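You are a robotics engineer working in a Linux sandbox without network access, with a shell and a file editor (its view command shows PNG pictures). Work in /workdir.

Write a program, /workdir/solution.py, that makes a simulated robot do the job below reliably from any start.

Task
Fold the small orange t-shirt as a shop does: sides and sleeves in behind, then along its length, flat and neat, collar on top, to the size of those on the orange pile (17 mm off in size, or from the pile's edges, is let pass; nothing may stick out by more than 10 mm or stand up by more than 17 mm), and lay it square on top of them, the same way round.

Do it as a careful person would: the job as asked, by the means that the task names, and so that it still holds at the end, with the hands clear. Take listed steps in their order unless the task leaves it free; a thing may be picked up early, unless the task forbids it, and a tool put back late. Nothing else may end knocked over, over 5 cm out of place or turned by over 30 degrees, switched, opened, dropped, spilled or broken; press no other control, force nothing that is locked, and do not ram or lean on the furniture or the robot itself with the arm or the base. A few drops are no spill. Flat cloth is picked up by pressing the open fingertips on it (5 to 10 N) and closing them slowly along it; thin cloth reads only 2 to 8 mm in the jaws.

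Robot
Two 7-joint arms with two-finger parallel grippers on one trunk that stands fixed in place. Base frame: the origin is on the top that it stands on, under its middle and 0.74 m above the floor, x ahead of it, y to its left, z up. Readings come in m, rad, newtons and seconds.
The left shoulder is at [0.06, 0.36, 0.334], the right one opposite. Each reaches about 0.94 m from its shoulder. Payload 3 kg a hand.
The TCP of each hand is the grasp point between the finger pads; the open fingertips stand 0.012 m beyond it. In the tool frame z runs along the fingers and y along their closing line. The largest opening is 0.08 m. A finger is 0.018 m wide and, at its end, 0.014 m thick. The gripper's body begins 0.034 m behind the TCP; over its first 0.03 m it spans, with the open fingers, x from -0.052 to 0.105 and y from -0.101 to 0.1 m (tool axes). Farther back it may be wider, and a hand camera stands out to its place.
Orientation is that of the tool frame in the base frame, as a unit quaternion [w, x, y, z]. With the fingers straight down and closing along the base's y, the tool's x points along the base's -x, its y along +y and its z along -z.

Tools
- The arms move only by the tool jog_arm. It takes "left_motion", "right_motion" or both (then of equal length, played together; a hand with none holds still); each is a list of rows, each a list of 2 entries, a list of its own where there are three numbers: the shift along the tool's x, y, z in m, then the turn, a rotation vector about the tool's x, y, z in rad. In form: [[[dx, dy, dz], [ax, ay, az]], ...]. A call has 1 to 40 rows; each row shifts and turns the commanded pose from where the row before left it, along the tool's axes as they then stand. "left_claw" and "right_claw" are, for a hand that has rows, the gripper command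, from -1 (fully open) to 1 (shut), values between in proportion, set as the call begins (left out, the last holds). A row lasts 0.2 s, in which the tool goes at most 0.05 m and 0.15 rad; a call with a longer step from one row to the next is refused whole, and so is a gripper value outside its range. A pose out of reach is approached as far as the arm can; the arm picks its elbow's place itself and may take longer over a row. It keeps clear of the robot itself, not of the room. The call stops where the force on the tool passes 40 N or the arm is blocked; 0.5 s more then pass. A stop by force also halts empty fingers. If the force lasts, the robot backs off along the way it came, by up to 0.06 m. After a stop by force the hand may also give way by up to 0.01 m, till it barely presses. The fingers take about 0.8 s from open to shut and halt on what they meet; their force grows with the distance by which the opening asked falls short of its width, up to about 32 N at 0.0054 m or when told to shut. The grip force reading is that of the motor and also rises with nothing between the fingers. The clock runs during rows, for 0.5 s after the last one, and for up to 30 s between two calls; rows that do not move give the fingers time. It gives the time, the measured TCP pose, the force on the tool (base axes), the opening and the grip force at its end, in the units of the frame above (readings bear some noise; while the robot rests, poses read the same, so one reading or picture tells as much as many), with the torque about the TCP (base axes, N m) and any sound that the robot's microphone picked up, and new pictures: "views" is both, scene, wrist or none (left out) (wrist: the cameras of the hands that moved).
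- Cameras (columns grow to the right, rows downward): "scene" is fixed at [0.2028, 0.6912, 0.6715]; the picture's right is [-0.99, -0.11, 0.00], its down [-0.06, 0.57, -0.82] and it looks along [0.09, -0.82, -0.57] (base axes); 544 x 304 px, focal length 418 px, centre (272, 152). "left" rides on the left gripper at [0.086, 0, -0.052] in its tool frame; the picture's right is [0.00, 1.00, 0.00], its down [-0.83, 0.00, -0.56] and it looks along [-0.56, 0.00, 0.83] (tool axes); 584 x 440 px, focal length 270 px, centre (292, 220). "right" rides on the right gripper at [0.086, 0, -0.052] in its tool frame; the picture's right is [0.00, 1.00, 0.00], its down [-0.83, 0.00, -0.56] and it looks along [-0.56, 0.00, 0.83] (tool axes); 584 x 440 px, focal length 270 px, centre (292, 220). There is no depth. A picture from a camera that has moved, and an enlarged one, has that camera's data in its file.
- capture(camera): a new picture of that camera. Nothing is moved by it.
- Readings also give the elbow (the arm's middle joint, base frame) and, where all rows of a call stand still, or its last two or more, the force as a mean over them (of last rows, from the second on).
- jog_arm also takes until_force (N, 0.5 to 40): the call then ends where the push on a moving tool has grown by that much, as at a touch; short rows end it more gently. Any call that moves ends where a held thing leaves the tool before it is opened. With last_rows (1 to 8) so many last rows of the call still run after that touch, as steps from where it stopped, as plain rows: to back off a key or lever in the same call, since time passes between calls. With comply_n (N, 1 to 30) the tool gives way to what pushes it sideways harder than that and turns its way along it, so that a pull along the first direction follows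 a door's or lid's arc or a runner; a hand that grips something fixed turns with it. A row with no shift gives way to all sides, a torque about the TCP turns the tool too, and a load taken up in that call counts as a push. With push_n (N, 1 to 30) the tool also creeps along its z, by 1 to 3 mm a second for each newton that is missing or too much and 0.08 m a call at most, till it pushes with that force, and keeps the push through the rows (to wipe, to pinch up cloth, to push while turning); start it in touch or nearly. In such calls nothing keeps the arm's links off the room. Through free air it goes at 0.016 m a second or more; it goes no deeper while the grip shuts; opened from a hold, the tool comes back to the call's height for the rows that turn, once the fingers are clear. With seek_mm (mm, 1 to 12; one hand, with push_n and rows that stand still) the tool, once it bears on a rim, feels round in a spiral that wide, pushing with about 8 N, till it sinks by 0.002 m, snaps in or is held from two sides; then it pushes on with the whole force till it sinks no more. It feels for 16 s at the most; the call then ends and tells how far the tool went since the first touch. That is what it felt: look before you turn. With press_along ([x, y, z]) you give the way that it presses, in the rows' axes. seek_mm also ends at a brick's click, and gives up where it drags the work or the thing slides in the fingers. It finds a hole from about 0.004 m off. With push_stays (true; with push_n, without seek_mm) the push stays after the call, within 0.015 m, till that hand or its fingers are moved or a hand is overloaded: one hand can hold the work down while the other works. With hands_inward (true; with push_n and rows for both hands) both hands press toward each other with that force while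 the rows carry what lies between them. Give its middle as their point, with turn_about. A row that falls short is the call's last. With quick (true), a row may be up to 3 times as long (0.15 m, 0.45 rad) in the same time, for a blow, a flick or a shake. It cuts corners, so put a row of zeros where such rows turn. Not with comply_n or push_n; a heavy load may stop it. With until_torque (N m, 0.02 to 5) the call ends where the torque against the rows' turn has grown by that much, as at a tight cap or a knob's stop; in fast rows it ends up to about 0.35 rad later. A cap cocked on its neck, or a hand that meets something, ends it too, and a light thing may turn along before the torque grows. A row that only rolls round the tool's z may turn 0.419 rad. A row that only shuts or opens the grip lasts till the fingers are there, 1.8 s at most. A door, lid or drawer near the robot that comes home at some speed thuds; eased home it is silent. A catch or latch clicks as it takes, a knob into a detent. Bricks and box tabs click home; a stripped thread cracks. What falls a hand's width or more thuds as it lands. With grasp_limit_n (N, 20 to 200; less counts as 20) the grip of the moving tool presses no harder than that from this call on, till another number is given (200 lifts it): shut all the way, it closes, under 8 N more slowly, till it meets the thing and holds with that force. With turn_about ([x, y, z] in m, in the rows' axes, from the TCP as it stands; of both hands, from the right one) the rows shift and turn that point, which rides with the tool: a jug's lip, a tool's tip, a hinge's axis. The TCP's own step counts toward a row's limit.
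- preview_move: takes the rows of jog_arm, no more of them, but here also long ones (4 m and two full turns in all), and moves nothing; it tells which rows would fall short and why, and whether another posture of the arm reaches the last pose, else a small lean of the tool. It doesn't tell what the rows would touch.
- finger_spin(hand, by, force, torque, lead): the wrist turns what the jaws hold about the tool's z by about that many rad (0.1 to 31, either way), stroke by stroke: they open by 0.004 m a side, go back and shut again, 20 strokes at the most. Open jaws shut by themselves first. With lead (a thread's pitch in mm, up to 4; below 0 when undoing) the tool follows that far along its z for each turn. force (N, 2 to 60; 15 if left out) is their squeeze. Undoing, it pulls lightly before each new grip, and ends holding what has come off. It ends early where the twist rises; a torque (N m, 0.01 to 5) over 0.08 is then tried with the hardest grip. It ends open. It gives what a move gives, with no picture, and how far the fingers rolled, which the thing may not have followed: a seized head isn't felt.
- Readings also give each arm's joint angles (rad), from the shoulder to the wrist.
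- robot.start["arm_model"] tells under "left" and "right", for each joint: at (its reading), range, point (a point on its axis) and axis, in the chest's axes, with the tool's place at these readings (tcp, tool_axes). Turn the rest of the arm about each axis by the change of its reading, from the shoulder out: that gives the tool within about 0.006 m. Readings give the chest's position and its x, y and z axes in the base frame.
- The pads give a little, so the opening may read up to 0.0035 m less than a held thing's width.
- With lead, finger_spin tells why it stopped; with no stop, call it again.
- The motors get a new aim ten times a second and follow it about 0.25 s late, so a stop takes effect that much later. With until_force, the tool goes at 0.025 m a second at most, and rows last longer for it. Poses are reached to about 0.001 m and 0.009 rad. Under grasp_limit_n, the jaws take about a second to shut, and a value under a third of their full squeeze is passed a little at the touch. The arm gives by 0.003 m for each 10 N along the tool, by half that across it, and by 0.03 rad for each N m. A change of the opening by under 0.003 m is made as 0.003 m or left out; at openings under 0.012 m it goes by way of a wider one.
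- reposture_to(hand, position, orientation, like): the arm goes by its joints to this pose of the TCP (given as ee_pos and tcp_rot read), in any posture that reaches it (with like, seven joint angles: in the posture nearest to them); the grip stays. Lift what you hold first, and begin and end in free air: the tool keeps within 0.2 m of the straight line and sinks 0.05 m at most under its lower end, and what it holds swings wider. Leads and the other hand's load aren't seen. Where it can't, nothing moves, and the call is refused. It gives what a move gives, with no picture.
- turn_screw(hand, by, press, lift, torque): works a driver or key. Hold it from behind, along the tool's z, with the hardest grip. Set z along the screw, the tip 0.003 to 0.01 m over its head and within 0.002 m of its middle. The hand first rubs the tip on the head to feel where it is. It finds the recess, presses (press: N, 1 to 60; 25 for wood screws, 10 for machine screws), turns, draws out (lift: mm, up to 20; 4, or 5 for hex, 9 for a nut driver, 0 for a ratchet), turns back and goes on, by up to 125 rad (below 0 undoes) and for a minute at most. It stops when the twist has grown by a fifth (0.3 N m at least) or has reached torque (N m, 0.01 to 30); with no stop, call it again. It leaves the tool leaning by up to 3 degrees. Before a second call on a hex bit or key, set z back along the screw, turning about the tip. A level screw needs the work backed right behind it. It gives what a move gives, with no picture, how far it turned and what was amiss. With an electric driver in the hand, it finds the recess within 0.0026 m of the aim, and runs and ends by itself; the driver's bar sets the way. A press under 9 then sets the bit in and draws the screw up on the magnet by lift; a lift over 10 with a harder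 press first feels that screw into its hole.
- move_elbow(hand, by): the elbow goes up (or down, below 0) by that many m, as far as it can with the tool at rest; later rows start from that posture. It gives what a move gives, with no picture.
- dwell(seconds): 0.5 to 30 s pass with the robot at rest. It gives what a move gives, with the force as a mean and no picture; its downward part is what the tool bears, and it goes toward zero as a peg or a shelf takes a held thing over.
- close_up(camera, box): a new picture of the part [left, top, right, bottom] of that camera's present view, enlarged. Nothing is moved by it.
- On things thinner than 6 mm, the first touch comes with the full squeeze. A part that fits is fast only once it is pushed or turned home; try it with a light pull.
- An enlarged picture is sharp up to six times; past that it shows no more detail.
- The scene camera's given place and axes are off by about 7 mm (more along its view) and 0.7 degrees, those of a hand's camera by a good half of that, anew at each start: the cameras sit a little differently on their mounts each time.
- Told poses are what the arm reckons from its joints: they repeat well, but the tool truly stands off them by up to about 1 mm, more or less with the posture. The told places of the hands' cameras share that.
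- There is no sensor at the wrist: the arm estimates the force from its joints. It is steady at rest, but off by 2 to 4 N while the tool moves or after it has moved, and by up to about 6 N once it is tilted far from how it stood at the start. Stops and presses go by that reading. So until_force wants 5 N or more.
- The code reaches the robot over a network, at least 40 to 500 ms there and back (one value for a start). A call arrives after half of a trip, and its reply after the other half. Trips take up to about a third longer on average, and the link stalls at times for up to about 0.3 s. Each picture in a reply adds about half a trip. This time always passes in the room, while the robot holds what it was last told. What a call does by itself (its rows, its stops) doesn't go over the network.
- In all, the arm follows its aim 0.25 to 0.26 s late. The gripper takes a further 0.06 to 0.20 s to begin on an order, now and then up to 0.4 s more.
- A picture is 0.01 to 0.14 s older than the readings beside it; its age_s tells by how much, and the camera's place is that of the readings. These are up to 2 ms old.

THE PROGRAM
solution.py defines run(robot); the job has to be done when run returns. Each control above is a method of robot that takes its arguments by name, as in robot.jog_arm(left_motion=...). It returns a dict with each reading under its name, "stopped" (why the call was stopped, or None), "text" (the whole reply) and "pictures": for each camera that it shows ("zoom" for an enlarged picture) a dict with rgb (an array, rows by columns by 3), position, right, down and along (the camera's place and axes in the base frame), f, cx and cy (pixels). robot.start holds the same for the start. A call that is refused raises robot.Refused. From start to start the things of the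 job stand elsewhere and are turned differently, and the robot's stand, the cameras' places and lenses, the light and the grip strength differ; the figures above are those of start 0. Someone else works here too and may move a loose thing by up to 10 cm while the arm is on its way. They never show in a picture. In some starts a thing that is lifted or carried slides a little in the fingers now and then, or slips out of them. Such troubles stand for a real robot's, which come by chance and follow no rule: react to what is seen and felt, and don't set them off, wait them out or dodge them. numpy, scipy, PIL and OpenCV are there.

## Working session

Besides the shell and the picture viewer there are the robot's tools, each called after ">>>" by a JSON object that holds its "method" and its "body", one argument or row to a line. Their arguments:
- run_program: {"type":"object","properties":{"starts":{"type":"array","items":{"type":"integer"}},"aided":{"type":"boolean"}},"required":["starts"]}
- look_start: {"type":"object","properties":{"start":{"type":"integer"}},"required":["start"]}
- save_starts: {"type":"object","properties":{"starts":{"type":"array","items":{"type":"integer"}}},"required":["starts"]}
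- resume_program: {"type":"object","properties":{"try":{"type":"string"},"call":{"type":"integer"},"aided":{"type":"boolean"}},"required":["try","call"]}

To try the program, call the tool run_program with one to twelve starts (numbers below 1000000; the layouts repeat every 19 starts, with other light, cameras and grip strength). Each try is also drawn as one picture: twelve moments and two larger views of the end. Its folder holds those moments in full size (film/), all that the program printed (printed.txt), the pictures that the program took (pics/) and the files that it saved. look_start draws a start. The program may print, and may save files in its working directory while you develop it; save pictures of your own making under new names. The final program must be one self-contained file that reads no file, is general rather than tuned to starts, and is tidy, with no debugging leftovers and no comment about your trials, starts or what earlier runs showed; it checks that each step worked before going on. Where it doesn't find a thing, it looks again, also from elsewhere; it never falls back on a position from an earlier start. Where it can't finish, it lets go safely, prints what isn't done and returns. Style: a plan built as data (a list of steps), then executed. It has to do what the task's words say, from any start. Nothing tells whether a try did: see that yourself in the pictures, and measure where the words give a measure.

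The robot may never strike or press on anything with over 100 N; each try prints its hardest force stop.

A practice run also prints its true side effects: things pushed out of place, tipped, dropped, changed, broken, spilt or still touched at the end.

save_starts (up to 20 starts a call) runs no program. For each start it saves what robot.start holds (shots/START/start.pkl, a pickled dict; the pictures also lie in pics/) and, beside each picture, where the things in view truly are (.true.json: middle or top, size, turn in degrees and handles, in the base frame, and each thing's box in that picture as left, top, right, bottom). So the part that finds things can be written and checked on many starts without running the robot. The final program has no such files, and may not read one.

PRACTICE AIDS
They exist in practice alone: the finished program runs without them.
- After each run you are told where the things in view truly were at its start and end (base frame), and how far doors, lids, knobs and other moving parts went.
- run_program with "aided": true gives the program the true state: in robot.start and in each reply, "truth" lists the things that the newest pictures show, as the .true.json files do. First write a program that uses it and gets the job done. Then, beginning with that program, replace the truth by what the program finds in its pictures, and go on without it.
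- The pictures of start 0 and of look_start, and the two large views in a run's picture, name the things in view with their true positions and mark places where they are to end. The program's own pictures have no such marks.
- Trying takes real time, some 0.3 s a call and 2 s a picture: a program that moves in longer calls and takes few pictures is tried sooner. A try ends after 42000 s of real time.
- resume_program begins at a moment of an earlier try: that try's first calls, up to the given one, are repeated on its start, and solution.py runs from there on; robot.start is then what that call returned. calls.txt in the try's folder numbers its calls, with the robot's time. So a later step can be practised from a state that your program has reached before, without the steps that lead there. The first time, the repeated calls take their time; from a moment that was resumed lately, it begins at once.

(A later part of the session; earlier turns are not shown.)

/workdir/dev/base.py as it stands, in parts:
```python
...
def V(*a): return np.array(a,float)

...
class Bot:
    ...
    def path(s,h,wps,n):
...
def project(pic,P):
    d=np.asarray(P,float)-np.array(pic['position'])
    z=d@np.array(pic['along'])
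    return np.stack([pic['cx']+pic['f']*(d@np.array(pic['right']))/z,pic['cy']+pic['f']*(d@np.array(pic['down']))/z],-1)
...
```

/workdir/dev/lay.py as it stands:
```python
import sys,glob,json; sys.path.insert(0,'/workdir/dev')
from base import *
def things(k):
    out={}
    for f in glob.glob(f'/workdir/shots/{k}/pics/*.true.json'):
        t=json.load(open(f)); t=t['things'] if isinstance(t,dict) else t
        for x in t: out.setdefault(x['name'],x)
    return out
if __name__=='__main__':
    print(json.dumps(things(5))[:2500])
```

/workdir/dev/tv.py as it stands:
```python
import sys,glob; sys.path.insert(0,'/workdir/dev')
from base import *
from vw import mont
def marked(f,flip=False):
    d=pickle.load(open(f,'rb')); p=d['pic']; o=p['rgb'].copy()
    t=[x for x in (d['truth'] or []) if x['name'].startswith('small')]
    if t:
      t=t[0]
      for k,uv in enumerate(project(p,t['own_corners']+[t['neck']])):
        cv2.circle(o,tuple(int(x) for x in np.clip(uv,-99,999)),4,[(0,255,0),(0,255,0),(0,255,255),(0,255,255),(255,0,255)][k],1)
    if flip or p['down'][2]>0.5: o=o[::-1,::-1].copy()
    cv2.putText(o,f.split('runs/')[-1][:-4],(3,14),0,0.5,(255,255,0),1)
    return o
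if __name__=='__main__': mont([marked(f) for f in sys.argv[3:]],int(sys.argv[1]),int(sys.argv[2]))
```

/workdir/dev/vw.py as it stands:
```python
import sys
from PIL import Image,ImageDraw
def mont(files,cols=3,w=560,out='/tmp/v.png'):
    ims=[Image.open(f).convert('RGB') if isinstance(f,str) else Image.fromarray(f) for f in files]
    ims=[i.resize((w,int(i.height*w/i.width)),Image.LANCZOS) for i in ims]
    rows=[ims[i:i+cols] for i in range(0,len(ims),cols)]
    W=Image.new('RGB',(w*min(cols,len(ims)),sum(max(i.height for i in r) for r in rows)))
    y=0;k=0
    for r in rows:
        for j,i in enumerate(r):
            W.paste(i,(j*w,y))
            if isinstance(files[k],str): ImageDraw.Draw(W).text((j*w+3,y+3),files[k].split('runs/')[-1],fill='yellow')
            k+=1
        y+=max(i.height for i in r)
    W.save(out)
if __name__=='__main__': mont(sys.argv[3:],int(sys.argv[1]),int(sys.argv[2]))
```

```bash
cd /workdir; cat runs/020_start5/log.txt | cut -c1-150; cd runs/020_start5; python ../../dev/tv.py 3 560 a0.pkl a1.pkl a2.pkl b0.pkl b1.pkl b2.pkl b3.pkl b4.pkl top1.pkl
```

```text
  repost right 3.6 s [ 0.01  0.   -0.01 -0.    0.01  0.01 -0.  ]
  repost left 4.0 s [ 0.02 -0.01 -0.01  0.    0.   -0.   -0.  ]
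a0 0.047
press t=153.0 l: p[0.5825 0.0279 0.0161] F[-1.8  0.3 13.6] w0.0799 g0.1 r: p[ 0.5789 -0.1532  0.0898] F[-0.5 -3.5 -1. ] w0.0799 g0.1
a1 0.046
  off left [-0.0012  0.0014 -0.0068] 0.004 []
a2 0.046
  at t=157.7 l: p[0.6396 0.1298 0.0164] F[-0.2  1.1  1.1] w0.0459 g0.1 r: p[ 0.5789 -0.1532  0.0896] F[-0.4 -3.5 -1.1] w0.0799 g0.0
  pushed t=159.0 l: p[0.6393 0.1298 0.0147] F[-0.6  1.2  3.4] w0.0459 g0.0 r: p[ 0.5789 -0.1532  0.0897] F[-0.4 -3.4 -1.1] w0.0799 g0.1
  shut t=161.2 l: p[0.639  0.1296 0.0145] F[-1.9  1.2  6. ] w0.0033 g31.1 r: p[ 0.5789 -0.1532  0.0897] F[-0.3 -3.4 -1.1] w0.0799 g0.1
folded t=165.1 l: p[0.3495 0.0137 0.0468] F[0.8 0.2 2. ] w0.0033 g31.1 r: p[ 0.5788 -0.153   0.0896] F[-0.8 -3.4 -1.1] w0.0799 g0.2
open t=166.8 l: p[0.3496 0.014  0.0471] F[ 0.7 -0.1  1.2] w0.0244 g0.0 r: p[ 0.5789 -0.1532  0.0896] F[-0.7 -3.4 -0.8] w0.0799 g0.1
b0 0.081
  off left [ 0.0011  0.     -0.0069] 0.009 []
press t=175.7 l: p[0.5036 0.0369 0.0171] F[-1.4 -0.7 14.2] w0.0799 g0.1 r: p[ 0.5789 -0.1532  0.0898] F[-0.6 -3.9 -1.3] w0.0799 g0.0
b1 0.08
  off left [-0.0011  0.001  -0.0063] 0.012 []
b2 0.08
  off left [ 0.0011 -0.0003 -0.0082] 0.016 []
press t=181.7 l: p[0.4774 0.1015 0.0158] F[-0.9  1.6 12.4] w0.0799 g0.0 r: p[ 0.5789 -0.1532  0.0897] F[-0.8 -4.1 -0.9] w0.0799 g0.1
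  off left [-0.0005 -0.0014 -0.0045] 0.012 []
b3 0.078
b4 0.078
{'name': 'small orange t-shirt', 'centre': [0.403, 0.026, 0.017], 'corners': [[0.52, -0.026, 0.006], [0.466, 0.139, 0.022], [0.28, 0.059, 0.012], [0.3
233.32408499717712
```

View /tmp/v.png

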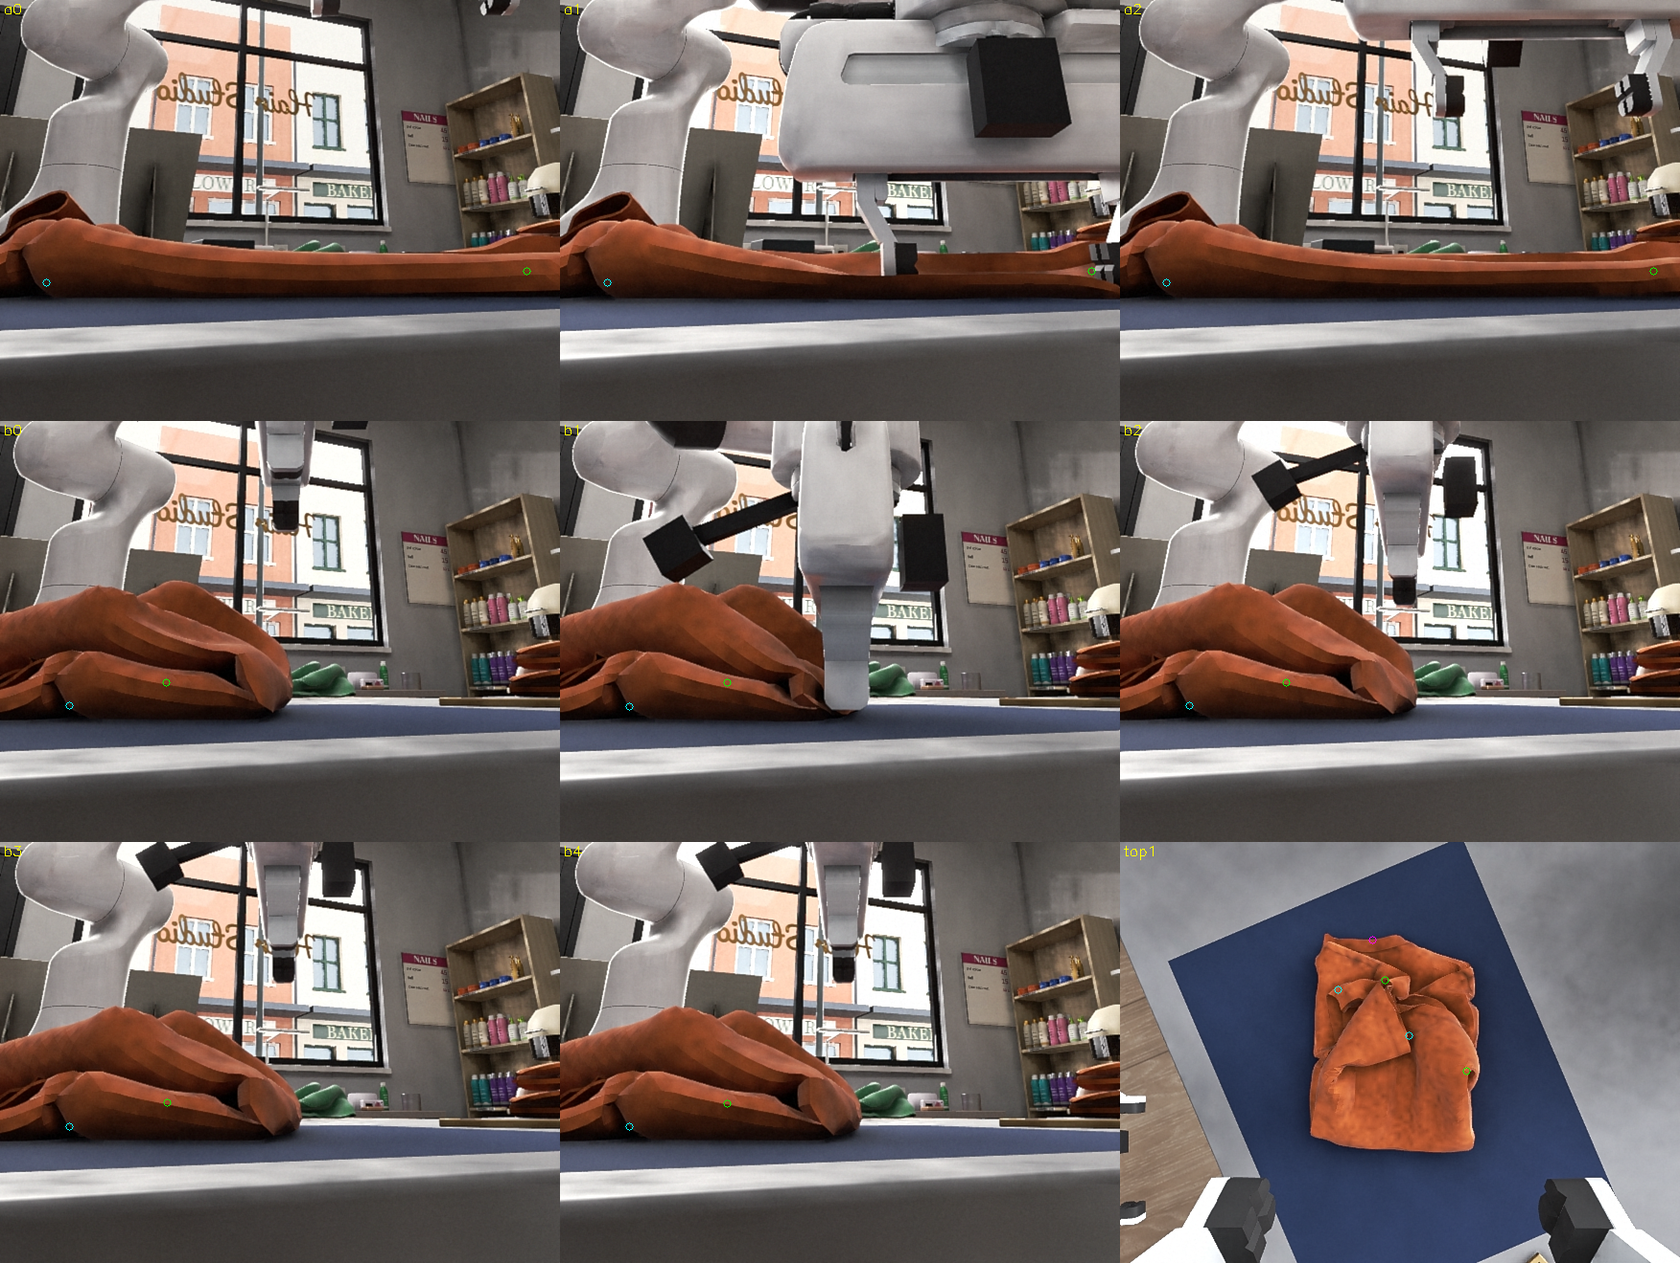

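```bash
cd /workdir; cat > dev/pv.py <<'EOF'
import sys; sys.path.insert(0,'/workdir/dev')
from lay import *
from vw import mont
def patch(pic,c,yaw,z,half=0.16,res=0.0006):
    a=np.radians(yaw); u=V(np.cos(a),np.sin(a),0); v=V(-np.sin(a),np.cos(a),0)
    g=np.arange(-half,half,res); X,Y=np.meshgrid(g,-g)
    P=V(c[0],c[1],z)+X[...,None]*u+Y[...,None]*v
    uv=project(pic,P).astype(np.float32)-0.5
    o=cv2.remap(pic['rgb'],uv[...,0],uv[...,1],cv2.INTER_CUBIC)
    f=lambda x:int(round((x+half)/res))
    for x in (-0.0945,0.0945):
        for y in np.arange(-0.1145,0.115,0.01): cv2.circle(o,(f(x),f(y)),1,(0,255,0),-1)
    for y in (-0.1145,0.1145):
        for x in np.arange(-0.0945,0.095,0.01): cv2.circle(o,(f(x),f(y)),1,(0,255,0),-1)
    cv2.drawMarker(o,(f(0),f(0)),(0,255,0))
    return o
ims=[]
for f,k in (('018_start18/a',18),('018_start13/a',13),('018_start12/c',12),('003_start4/c',4),('003_start4/d',4),('003_start4/e',4)):
    P=things(k)['folded orange t-shirt']
    import json
    T=[x for g in glob.glob(f'/workdir/shots/{k}/pics/*.true.json') for x in (lambda t:t['things'] if isinstance(t,dict) else t)(json.load(open(g))) if x['name'].startswith('folded')]
    P=max(T,key=lambda x:x['centre'][2]); pic=pickle.load(open(f'/workdir/runs/{f}.pkl','rb'))['pic']; print(f,P['centre'],P['yaw'],pic['position'],pic['f'])
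    ims.append(patch(pic,P['centre'],P['yaw'],0.044))
mont(ims,3,533)
EOF
python dev/pv.py
```

```text
018_start18/a [0.422, 0.192, 0.037] 57.0 [0.3065 0.1991 0.5924] 269.6
018_start13/a [0.572, 0.166, 0.037] 45.0 [0.3066 0.1994 0.5924] 269.6
018_start12/c [0.488, 0.31, 0.037] 55.0 [0.3076 0.1996 0.5922] 269.6
003_start4/c [0.551, 0.309, 0.037] 69.0 [0.2823 0.08   0.392 ] 539.1
003_start4/d [0.551, 0.309, 0.037] 69.0 [0.5018 0.3058 0.3926] 269.6
003_start4/e [0.551, 0.309, 0.037] 69.0 [0.5018 0.3059 0.3926] 423.6
```

View /tmp/v.png

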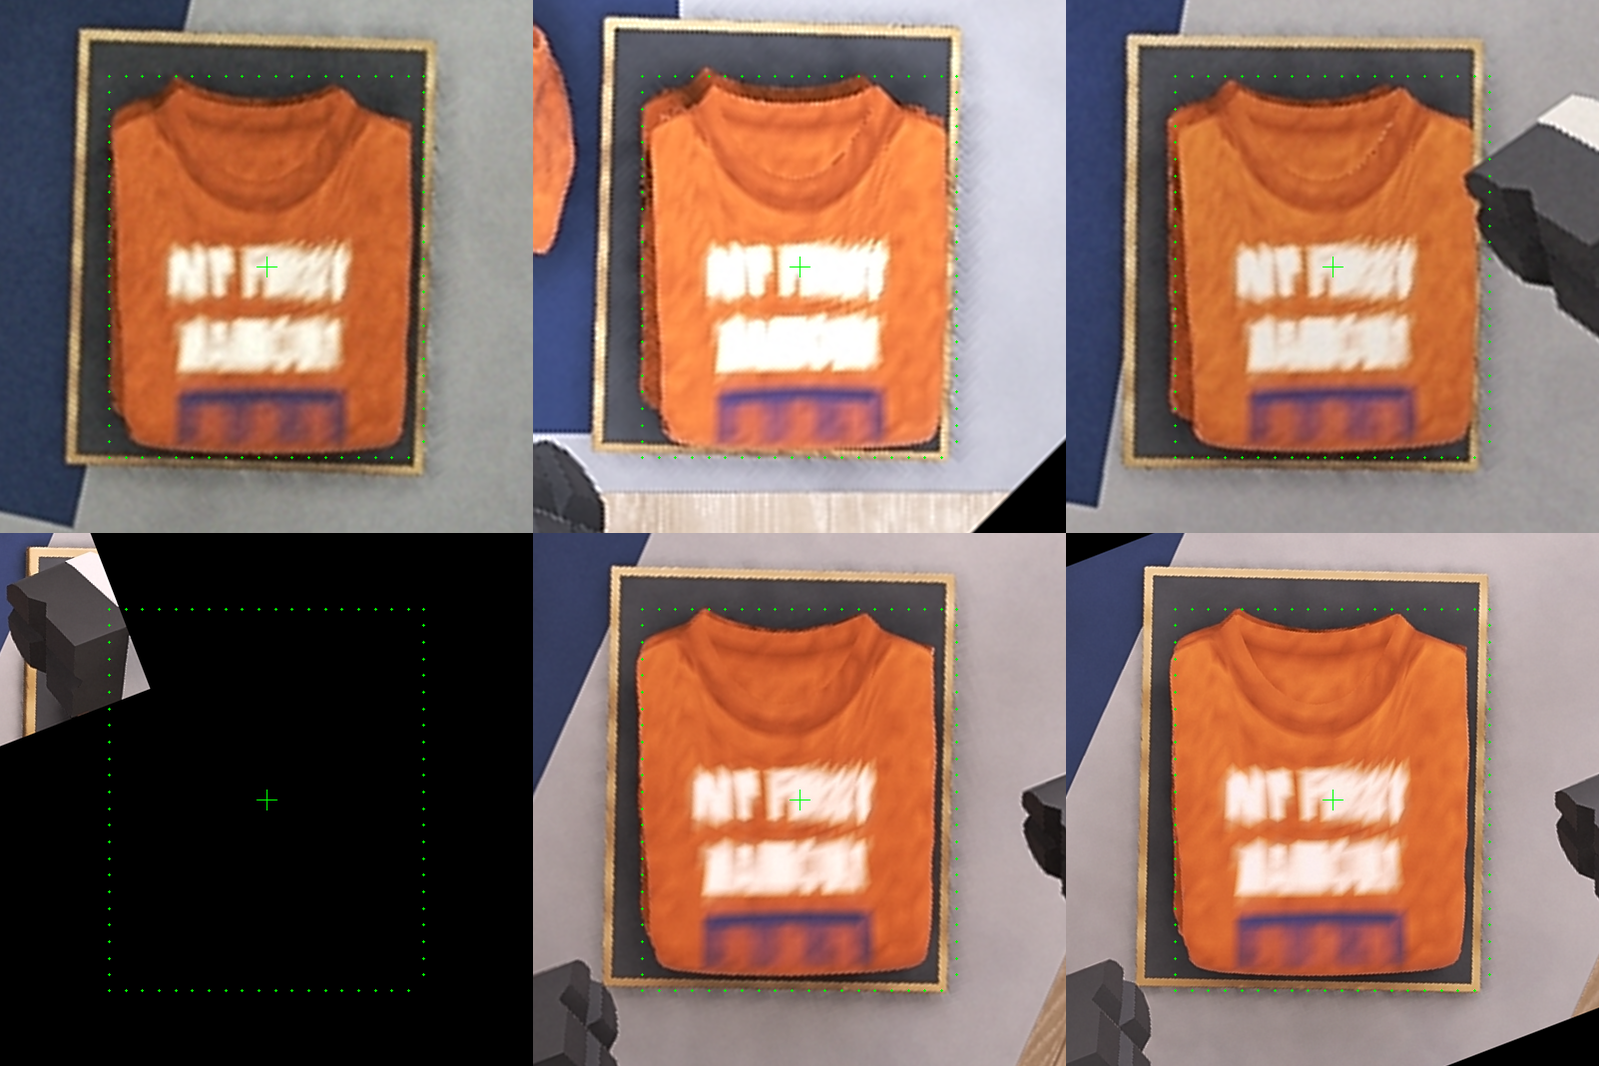

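```bash
cd /workdir; ls; ls dev; cat dev/base.py; cat dev/kin.py; cat dev/mk.sh
```

```text
dev
mont.py
pics
runs
shots
solution.py
start0
tr.py
am.py
base.py
e1.py
e10.py
e11.py
e12.py
e13.py
e14.py
e2.py
e3.py
e4.py
e5.py
e6.py
e7.py
e8.py
e9.py
fitq.py
kin.py
lay.py
mk.sh
ov.py
pv.py
tab.py
tv.py
vw.py
import numpy as np, cv2, pickle, time
from scipy.spatial.transform import Rotation as Rot, Slerp
np.set_printoptions(precision=4,suppress=True,linewidth=200)
HANDS=('left','right')
_LOG=[]
def log(*a):
    with open('log.txt','a') as f: print(*a,file=f)
H=np.array([0.38,0.0,0])
def at(dy,z,dx=0): return H+[dx,dy,z]
SG={'left':1,'right':-1}; OT={'left':'right','right':'left'}
def corners(b):
    s=b.shirt(); return np.array(s['own_corners']+[s['neck']])
def mv(b,d,**k): return b.move(**d,**k)
def V(*a): return np.array(a,float)

def qmat(q): return Rot.from_quat([q[1],q[2],q[3],q[0]]).as_matrix()
def mquat(R):
    q=Rot.from_matrix(R).as_quat(); return [float(q[3]),float(q[0]),float(q[1]),float(q[2])]
def rz(a): return Rot.from_rotvec([0,0,a]).as_matrix()
def ry(a): return Rot.from_rotvec([0,a,0]).as_matrix()
def rx(a): return Rot.from_rotvec([a,0,0]).as_matrix()
DOWN=np.diag([-1.,1,-1])
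def ori(yaw=0,pitch=0,roll=0):
    "degrees; pitch>0: fingers point forward (along yaw)"
    return rz(np.radians(yaw))@rx(np.radians(roll))@ry(-np.radians(pitch))@DOWN
class Bot:
    def __init__(s,robot):
        s.r=robot; s.last=robot.start; s.n=0; s.cmd={}
        s.sync()
    def sync(s,hands=HANDS):
        for h in hands: s.cmd[h]=s.pose(h)
    def pose(s,h): return np.array(s.last[h+'_ee_pos']),qmat(s.last[h+'_tcp_rot'])
    def upd(s,r):
        s.last={**s.last,**r}; return r
    def path(s,h,wps,n):
        p,R=s.cmd[h]; out=[]
        for (q,Q),k in zip(wps,n):
            q=np.array(q,float); Q=R if Q is None else Q
            rv=Rot.from_matrix(R.T@Q).as_rotvec()
            for i in range(1,k+1):
                out.append((p+(q-p)*i/k,R@Rot.from_rotvec(rv*i/k).as_matrix()))
            p,R=q,Q
        return out
    def move(s,left=None,right=None,v=0.045,w=0.14,hold=0,sync=True,**kw):
        W={h:(x if isinstance(x,list) else [x]) for h,x in (('left',left),('right',right)) if x is not None}
        m=len(next(iter(W.values()))); n=[1]*m
        if sync: s.sync(W)
        vs=v if isinstance(v,list) else [v]*m
        for h,wps in W.items():
            p,R=s.cmd[h]
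            for i,(q,Q) in enumerate(wps):
                Q=R if Q is None else Q
                n[i]=max(n[i],int(np.ceil(np.linalg.norm(np.array(q)-p)/vs[i]-1e-6)),int(np.ceil(Rot.from_matrix(R.T@Q).magnitude()/w-1e-6)))
                p,R=np.array(q),Q
        P={h:s.path(h,W[h],n) for h in W}
        for h in P: P[h]+=[P[h][-1]]*hold
        N=sum(n)+hold
        for a in range(0,N,40):
            args={}
            for h in P:
                p,R=s.cmd[h]; rows=[]
                for q,Q in P[h][a:a+40]:
                    rows.append([(R.T@(q-p)).tolist(),Rot.from_matrix(R.T@Q).as_rotvec().tolist()]); p,R=q,Q
                args[h+'_motion']=rows; s.cmd[h]=(p,R)
            r=s.upd(s.r.jog_arm(**args,**kw))
            if r['stopped']:
                log('  stopped:',r['stopped']); s.sync(P); break
        for h in P:
            e=s.pose(h)[0]-s.cmd[h][0]; ea=Rot.from_matrix(s.pose(h)[1].T@s.cmd[h][1]).magnitude()
            if np.linalg.norm(e)>0.003 or ea>0.03: log('  off',h,e,round(ea,3),[l for l in r['text'].split('\n') if 'reach' in l or 'near' in l])
        return r
    def claw(s,left=None,right=None,rows=4,**kw):
        a={}
        for h,c in (('left',left),('right',right)):
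            if c is not None: a[h+'_motion']=[[[0,0,0],[0,0,0]]]*rows; a[h+'_claw']=c
        return s.upd(s.r.jog_arm(**a,**kw))
    def shot(s,cam,name=None,box=None):
        r=s.r.capture(camera=cam) if box is None else s.r.close_up(camera=cam,box=box)
        s.upd(r); pic=next(iter(r['pictures'].values()))
        if name:
            pickle.dump(dict(pic=pic,truth=r.get('truth'),rd={k:v for k,v in s.last.items() if k not in('pictures','truth','text')}),open(f'{name}.pkl','wb'))
            cv2.imwrite(f'{name}.png',pic['rgb'][...,::-1])
        return pic
    def say(s,tag=''):
        log(tag,'t=%.1f'%s.last['time_s'],*[f"{h[0]}: p{np.array(s.last[h+'_ee_pos'])} F{np.round(s.last[h+'_wrist_force'],1)} w{s.last[h+'_grip_width']} g{s.last[h+'_grasp_force']}" for h in HANDS])
    def shirt(s):
        t=s.last.get('truth')
        if isinstance(t,dict): t=t['things']
        for x in t or []:
            if x['name'].startswith('small'): return x
def project(pic,P):
    d=np.asarray(P,float)-np.array(pic['position'])
    z=d@np.array(pic['along'])
    return np.stack([pic['cx']+pic['f']*(d@np.array(pic['right']))/z,pic['cy']+pic['f']*(d@np.array(pic['down']))/z],-1)
def ray(pic,uv):
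    uv=np.asarray(uv,float)
    return ((uv[...,:1]-pic['cx'])*np.array(pic['right'])+(uv[...,1:]-pic['cy'])*np.array(pic['down']))/pic['f']+np.array(pic['along'])
def onplane(pic,uv,z=0):
    d=ray(pic,uv); o=np.array(pic['position'])
    return o+d*((z-o[2])/d[...,2:])
def ortho(pic,x0,x1,y0,y1,res,z=0):
    "rows: x from x1 down to x0; columns: y from y1 to y0"
    X,Y=np.meshgrid(np.arange(x1,x0,-res),np.arange(y1,y0,-res),indexing='ij')
    P=np.stack([X,Y,np.full_like(X,z)],-1)
    uv=project(pic,P).astype(np.float32)-0.5
    uv[((P-np.array(pic['position']))@np.array(pic['along']))<0.01]=-100
    return cv2.remap(pic['rgb'],uv[...,0],uv[...,1],cv2.INTER_LINEAR)
def rows_to(p,R,wps):
    rows=[]
    for q,Q in wps:
        q=np.array(q,float); rows.append([(R.T@(q-p)).tolist(),Rot.from_matrix(R.T@Q).as_rotvec().tolist()]); p,R=q,Q
    return rows
def topzoom(b,h,c,half,name,z=0.005):
    p=b.shot(h); P=np.array([[c[0]+i*half,c[1]+j*half,z] for i in(-1,1) for j in(-1,1)]); uv=project(p,P)
    lo=np.maximum(uv.min(0),0); hi=np.minimum(uv.max(0),[584,440])
    return b.shot(h,name,[int(lo[0]),int(lo[1]),int(hi[0]),int(hi[1])])
def ST(s,t,z=0): return V((s-t)/2**.5,(s+t)/2**.5,z)
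def clawv(w): return float(np.clip(1-w/0.04,-1,1))
def pinch(b,G,w=0.04,zt=0.017,push=6,pre=0.05,rows=3):
    "G: hand -> (xyz of the surface, R)"
    kw={h+'_claw':clawv(w) for h in G}
    mv(b,{h:[(V(*p)-R[:,2]*pre-V(0,0,-0.0),R),(V(*p)+[0,0,zt],R)] for h,(p,R) in G.items()},v=[0.045,0.02],**kw); b.say('  at')
    a={h+'_motion':[[[0,0,0],[0,0,0]]]*2 for h in G}
    b.upd(b.r.jog_arm(**a,push_n=push)); b.say('  pushed')
    b.claw(**{h:1 for h in G},rows=rows,push_n=push); b.say('  shut'); b.sync(G)
    assert all(b.last[h+'_grip_width']>0.0008 for h in G),'missed'
class Arm:
    def __init__(s,model,chest):
        s.q0=np.array(model['at']); s.lo,s.hi=np.array(model['range']).T
        s.pts=np.array(model['point'])+chest; s.ax=np.array(model['axis'],float); s.ax/=np.linalg.norm(s.ax,axis=1)[:,None]
        s.tcp=np.array(model['tcp'])+chest; s.R0=Rot.from_matrix(np.array(model['tool_axes']).T).as_matrix()
        s.side=np.sign(s.pts[0,1])
    def fk(s,q):
        turns=Rot.from_rotvec(s.ax*(np.array(q)-s.q0)[:,None]).as_matrix()
        R,t=np.eye(3),np.zeros(3); P=[];A=[]
        for T,p,a in zip(turns,s.pts,s.ax):
            P.append(R@p+t); A.append(R@a); t=t+R@(p-T@p); R=R@T
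        return R@s.tcp+t,R@s.R0,np.array(P),np.array(A)
    def jac(s,q):
        p,R,P,A=s.fk(q); return np.vstack([np.cross(A,p-P).T,A.T]),p,R,P,A
    def swivel(s,q):
        _,_,P,A=s.fk(q); u=P[4]-P[0]; u/=np.linalg.norm(u); e=P[3]-P[0]
        h=np.cross([0,0,1.],u); h/=np.linalg.norm(h); v=np.cross(u,h)
        return np.arctan2(s.side*(e@h),e@v)
    def solve(s,p,R,swivel=0.25):
        d=np.array(p)-s.pts[0]; az=np.arctan2(d[1],d[0]); best=None
        for q7 in (-2.6,-0.8,1.0):
            q=np.array([-az,0.2,0,2.2,0,0.6,q7])
            for i in range(60):
                J,p1,R1,_,_=s.jac(q); sw=s.swivel(q)
                g=np.array([(s.swivel(q+1e-4*e)-sw)/1e-4 for e in np.eye(7)])
                e=np.r_[p-p1,Rot.from_matrix(R@R1.T).as_rotvec(),0.05*(swivel-sw)]
                K=np.vstack([J,0.05*g]); dq=K.T@np.linalg.solve(K@K.T+1e-5*np.eye(7),e)
                q=np.clip(q+dq*min(1,0.4/np.abs(dq).max()),s.lo+0.05,s.hi-0.05)
                if np.abs(dq).max()<1e-3: break
            err=np.linalg.norm(e[:3])+0.2*np.linalg.norm(e[3:])
            if best is None or err<best[0]: best=(err,q)
            if err<1e-3: break
        return best[1] if best[0]<0.004 else None
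def repost(b,h,p,R,sw=0.25):
    q=b.arm[h].solve(V(*p),R,sw); t0=b.last['time_s']
    b.upd(b.r.reposture_to(hand=h,position=[float(x) for x in p],orientation=mquat(R),like=q.tolist())); b.sync([h])
    log('  repost',h,'%.1f s'%(b.last['time_s']-t0),np.round(b.last[h+'_joint angles']-q,2))
#!/bin/bash
cd /workdir/dev; cat "$@" > ../solution.py
```

```bash
cd /workdir; cat dev/fitq.py; cat dev/lay.py; cat dev/tab.py; cat dev/vw.py dev/tv.py dev/ov.py; ls runs | head -100
```

```text
import sys; sys.path.insert(0,'/workdir/dev')
from base import *
exec(open('/workdir/dev/kin.py').read())
def follow(arm,q,rows,W=np.ones(7)):
    q=np.array(q); p,R,_,_=arm.fk(q)
    for d,a in rows:
        p=p+R@np.array(d); R=R@Rot.from_rotvec(a).as_matrix()
        for i in range(4):
            J,p1,R1,_,_=arm.jac(q); e=np.r_[p-p1,Rot.from_matrix(R@R1.T).as_rotvec()]
            q=q+W*(J.T@np.linalg.solve((J*W)@J.T+1e-5*np.eye(6),e))
    return q
for k in (18,12):
    M,D=pickle.load(open(f'/workdir/runs/018_start{k}/D.pkl','rb'))
    A={h:Arm(M[h],V(0,0,0.3341)) for h in HANDS}
    for q0,kw,q1,dt,txt in D:
        for h in HANDS:
            if h+'_motion' in kw and len(kw[h+'_motion'])>4:
                q=follow(A[h],q0[h],kw[h+'_motion'])
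                print(h[0],len(kw[h+'_motion']),'%.1f'%dt,'sw0 %.0f real %.0f pinv %.0f'%tuple(np.degrees([A[h].swivel(x) for x in (q0[h],q1[h],q)])),np.round(q1[h],2),np.round(np.array(q1[h])-q,2))
import sys,glob,json; sys.path.insert(0,'/workdir/dev')
from base import *
def things(k):
    out={}
    for f in glob.glob(f'/workdir/shots/{k}/pics/*.true.json'):
        t=json.load(open(f)); t=t['things'] if isinstance(t,dict) else t
        for x in t: out.setdefault(x['name'],x)
    return out
if __name__=='__main__':
    print(json.dumps(things(5))[:2500])
TAB=[([0.178, 0.033], [0.441, 0.303], 55.0), ([0.265, 0.038], [0.524, 0.274], 50.0), ([0.333, 0.108], [0.664, 0.365], 22.0), ([0.41, 0.063], [0.586, 0.225], 36.0), ([0.325, 0.08], [0.545, 0.306], 68.0), ([0.418, 0.038], [0.725, 0.3], 64.0), ([0.281, 0.017], [0.557, 0.267], 57.0), ([0.294, 0.146], [0.53, 0.407], 26.0), ([0.315, 0.054], [0.489, 0.226], 54.0), ([0.322, 0.066], [0.583, 0.307], 73.0), ([0.467, 0.026], [0.586, 0.249], 36.0), ([0.405, 0.122], [0.627, 0.384], 59.0), ([0.2, 0.043], [0.481, 0.309], 54.0), ([0.351, 0.061], [0.565, 0.166], 43.0), ([0.248, 0.156], [0.503, 0.289], 59.0), ([0.289, 0.151], [0.554, 0.421], 65.0), ([0.389, 0.03], [0.638, 0.24], 44.0), ([0.276, 0.008], [0.617, 0.247], 27.0), ([0.213, -0.051], [0.415, 0.191], 56.0)]
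import sys
from PIL import Image,ImageDraw
def mont(files,cols=3,w=560,out='/tmp/v.png'):
    ims=[Image.open(f).convert('RGB') if isinstance(f,str) else Image.fromarray(f) for f in files]
    ims=[i.resize((w,int(i.height*w/i.width)),Image.LANCZOS) for i in ims]
    rows=[ims[i:i+cols] for i in range(0,len(ims),cols)]
    W=Image.new('RGB',(w*min(cols,len(ims)),sum(max(i.height for i in r) for r in rows)))
    y=0;k=0
    for r in rows:
        for j,i in enumerate(r):
            W.paste(i,(j*w,y))
            if isinstance(files[k],str): ImageDraw.Draw(W).text((j*w+3,y+3),files[k].split('runs/')[-1],fill='yellow')
            k+=1
        y+=max(i.height for i in r)
    W.save(out)
if __name__=='__main__': mont(sys.argv[3:],int(sys.argv[1]),int(sys.argv[2]))
import sys,glob; sys.path.insert(0,'/workdir/dev')
from base import *
from vw import mont
def marked(f,flip=False):
    d=pickle.load(open(f,'rb')); p=d['pic']; o=p['rgb'].copy()
    t=[x for x in (d['truth'] or []) if x['name'].startswith('small')]
    if t:
      t=t[0]
      for k,uv in enumerate(project(p,t['own_corners']+[t['neck']])):
        cv2.circle(o,tuple(int(x) for x in np.clip(uv,-99,999)),4,[(0,255,0),(0,255,0),(0,255,255),(0,255,255),(255,0,255)][k],1)
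    if flip or p['down'][2]>0.5: o=o[::-1,::-1].copy()
    cv2.putText(o,f.split('runs/')[-1][:-4],(3,14),0,0.5,(255,255,0),1)
    return o
if __name__=='__main__': mont([marked(f) for f in sys.argv[3:]],int(sys.argv[1]),int(sys.argv[2]))
import sys,glob; sys.path.insert(0,'/workdir/dev')
from base import *
from vw import mont
def grid(f,c,half,px=700,z=0.005):
    d=pickle.load(open(f,'rb')); p=d['pic']; res=2*half/px
    x1,y1=c[0]+half,c[1]+half
    o=ortho(p,c[0]-half,x1,c[1]-half,y1,res,z).copy(); g=o.copy()
    for x in np.arange(-0.5,1,0.05):
        r=int(round((x1-x)/res)); cv2.line(g,(0,r),(2000,r),(0,255,0),1)
        r2=int(round((y1-x)/res)); cv2.line(g,(r2,0),(r2,2000),(0,255,0),1)
    o=cv2.addWeighted(o,0.8,g,0.2,0)
    for x in np.arange(-0.5,1,0.05):
        cv2.putText(o,'%.2f'%x,(0,int((x1-x)/res)),0,0.4,(0,255,255)); cv2.putText(o,'%.2f'%x,(int((y1-x)/res),12),0,0.4,(0,255,255))
    t=[x for x in (d.get('truth') or []) if x['name'].startswith('small')]
    if t:
      t=t[0]
      for k,q in enumerate(t['own_corners']+[t['neck']]):
        cv2.circle(o,(int((y1-q[1])/res),int((x1-q[0])/res)),4,[(0,255,0),(0,255,0),(0,255,255),(0,255,255),(255,0,255)][k],1)
    cv2.putText(o,f.split('runs/')[-1][:-4],(30,px-8),0,0.5,(255,255,0),1)
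    return o
if __name__=='__main__':
    a=sys.argv; px=int(a[2])
    mont([grid(f,(float(a[3]),float(a[4])),float(a[5]),px) for f in a[6:]],int(a[1]),px)
002_start1
003_start4
004_start4
005_start0
005_start1
005_start10
005_start11
005_start12
005_start2
005_start3
005_start5
005_start6
005_start7
005_start8
005_start9
006_start7
007_start11
007_start2
007_start4
007_start5
007_start7
007_start9
008_start11
008_start2
008_start4
008_start5
008_start7
008_start9
009_start5
010_start13
010_start14
010_start15
010_start16
010_start17
010_start18
011_start5
012_start2
013_start5
014_start5
015_start5
016_start5
017_start0
017_start12
017_start13
017_start18
017_start6
017_start8
018_start12
018_start13
018_start18
019_start5
020_start5
```

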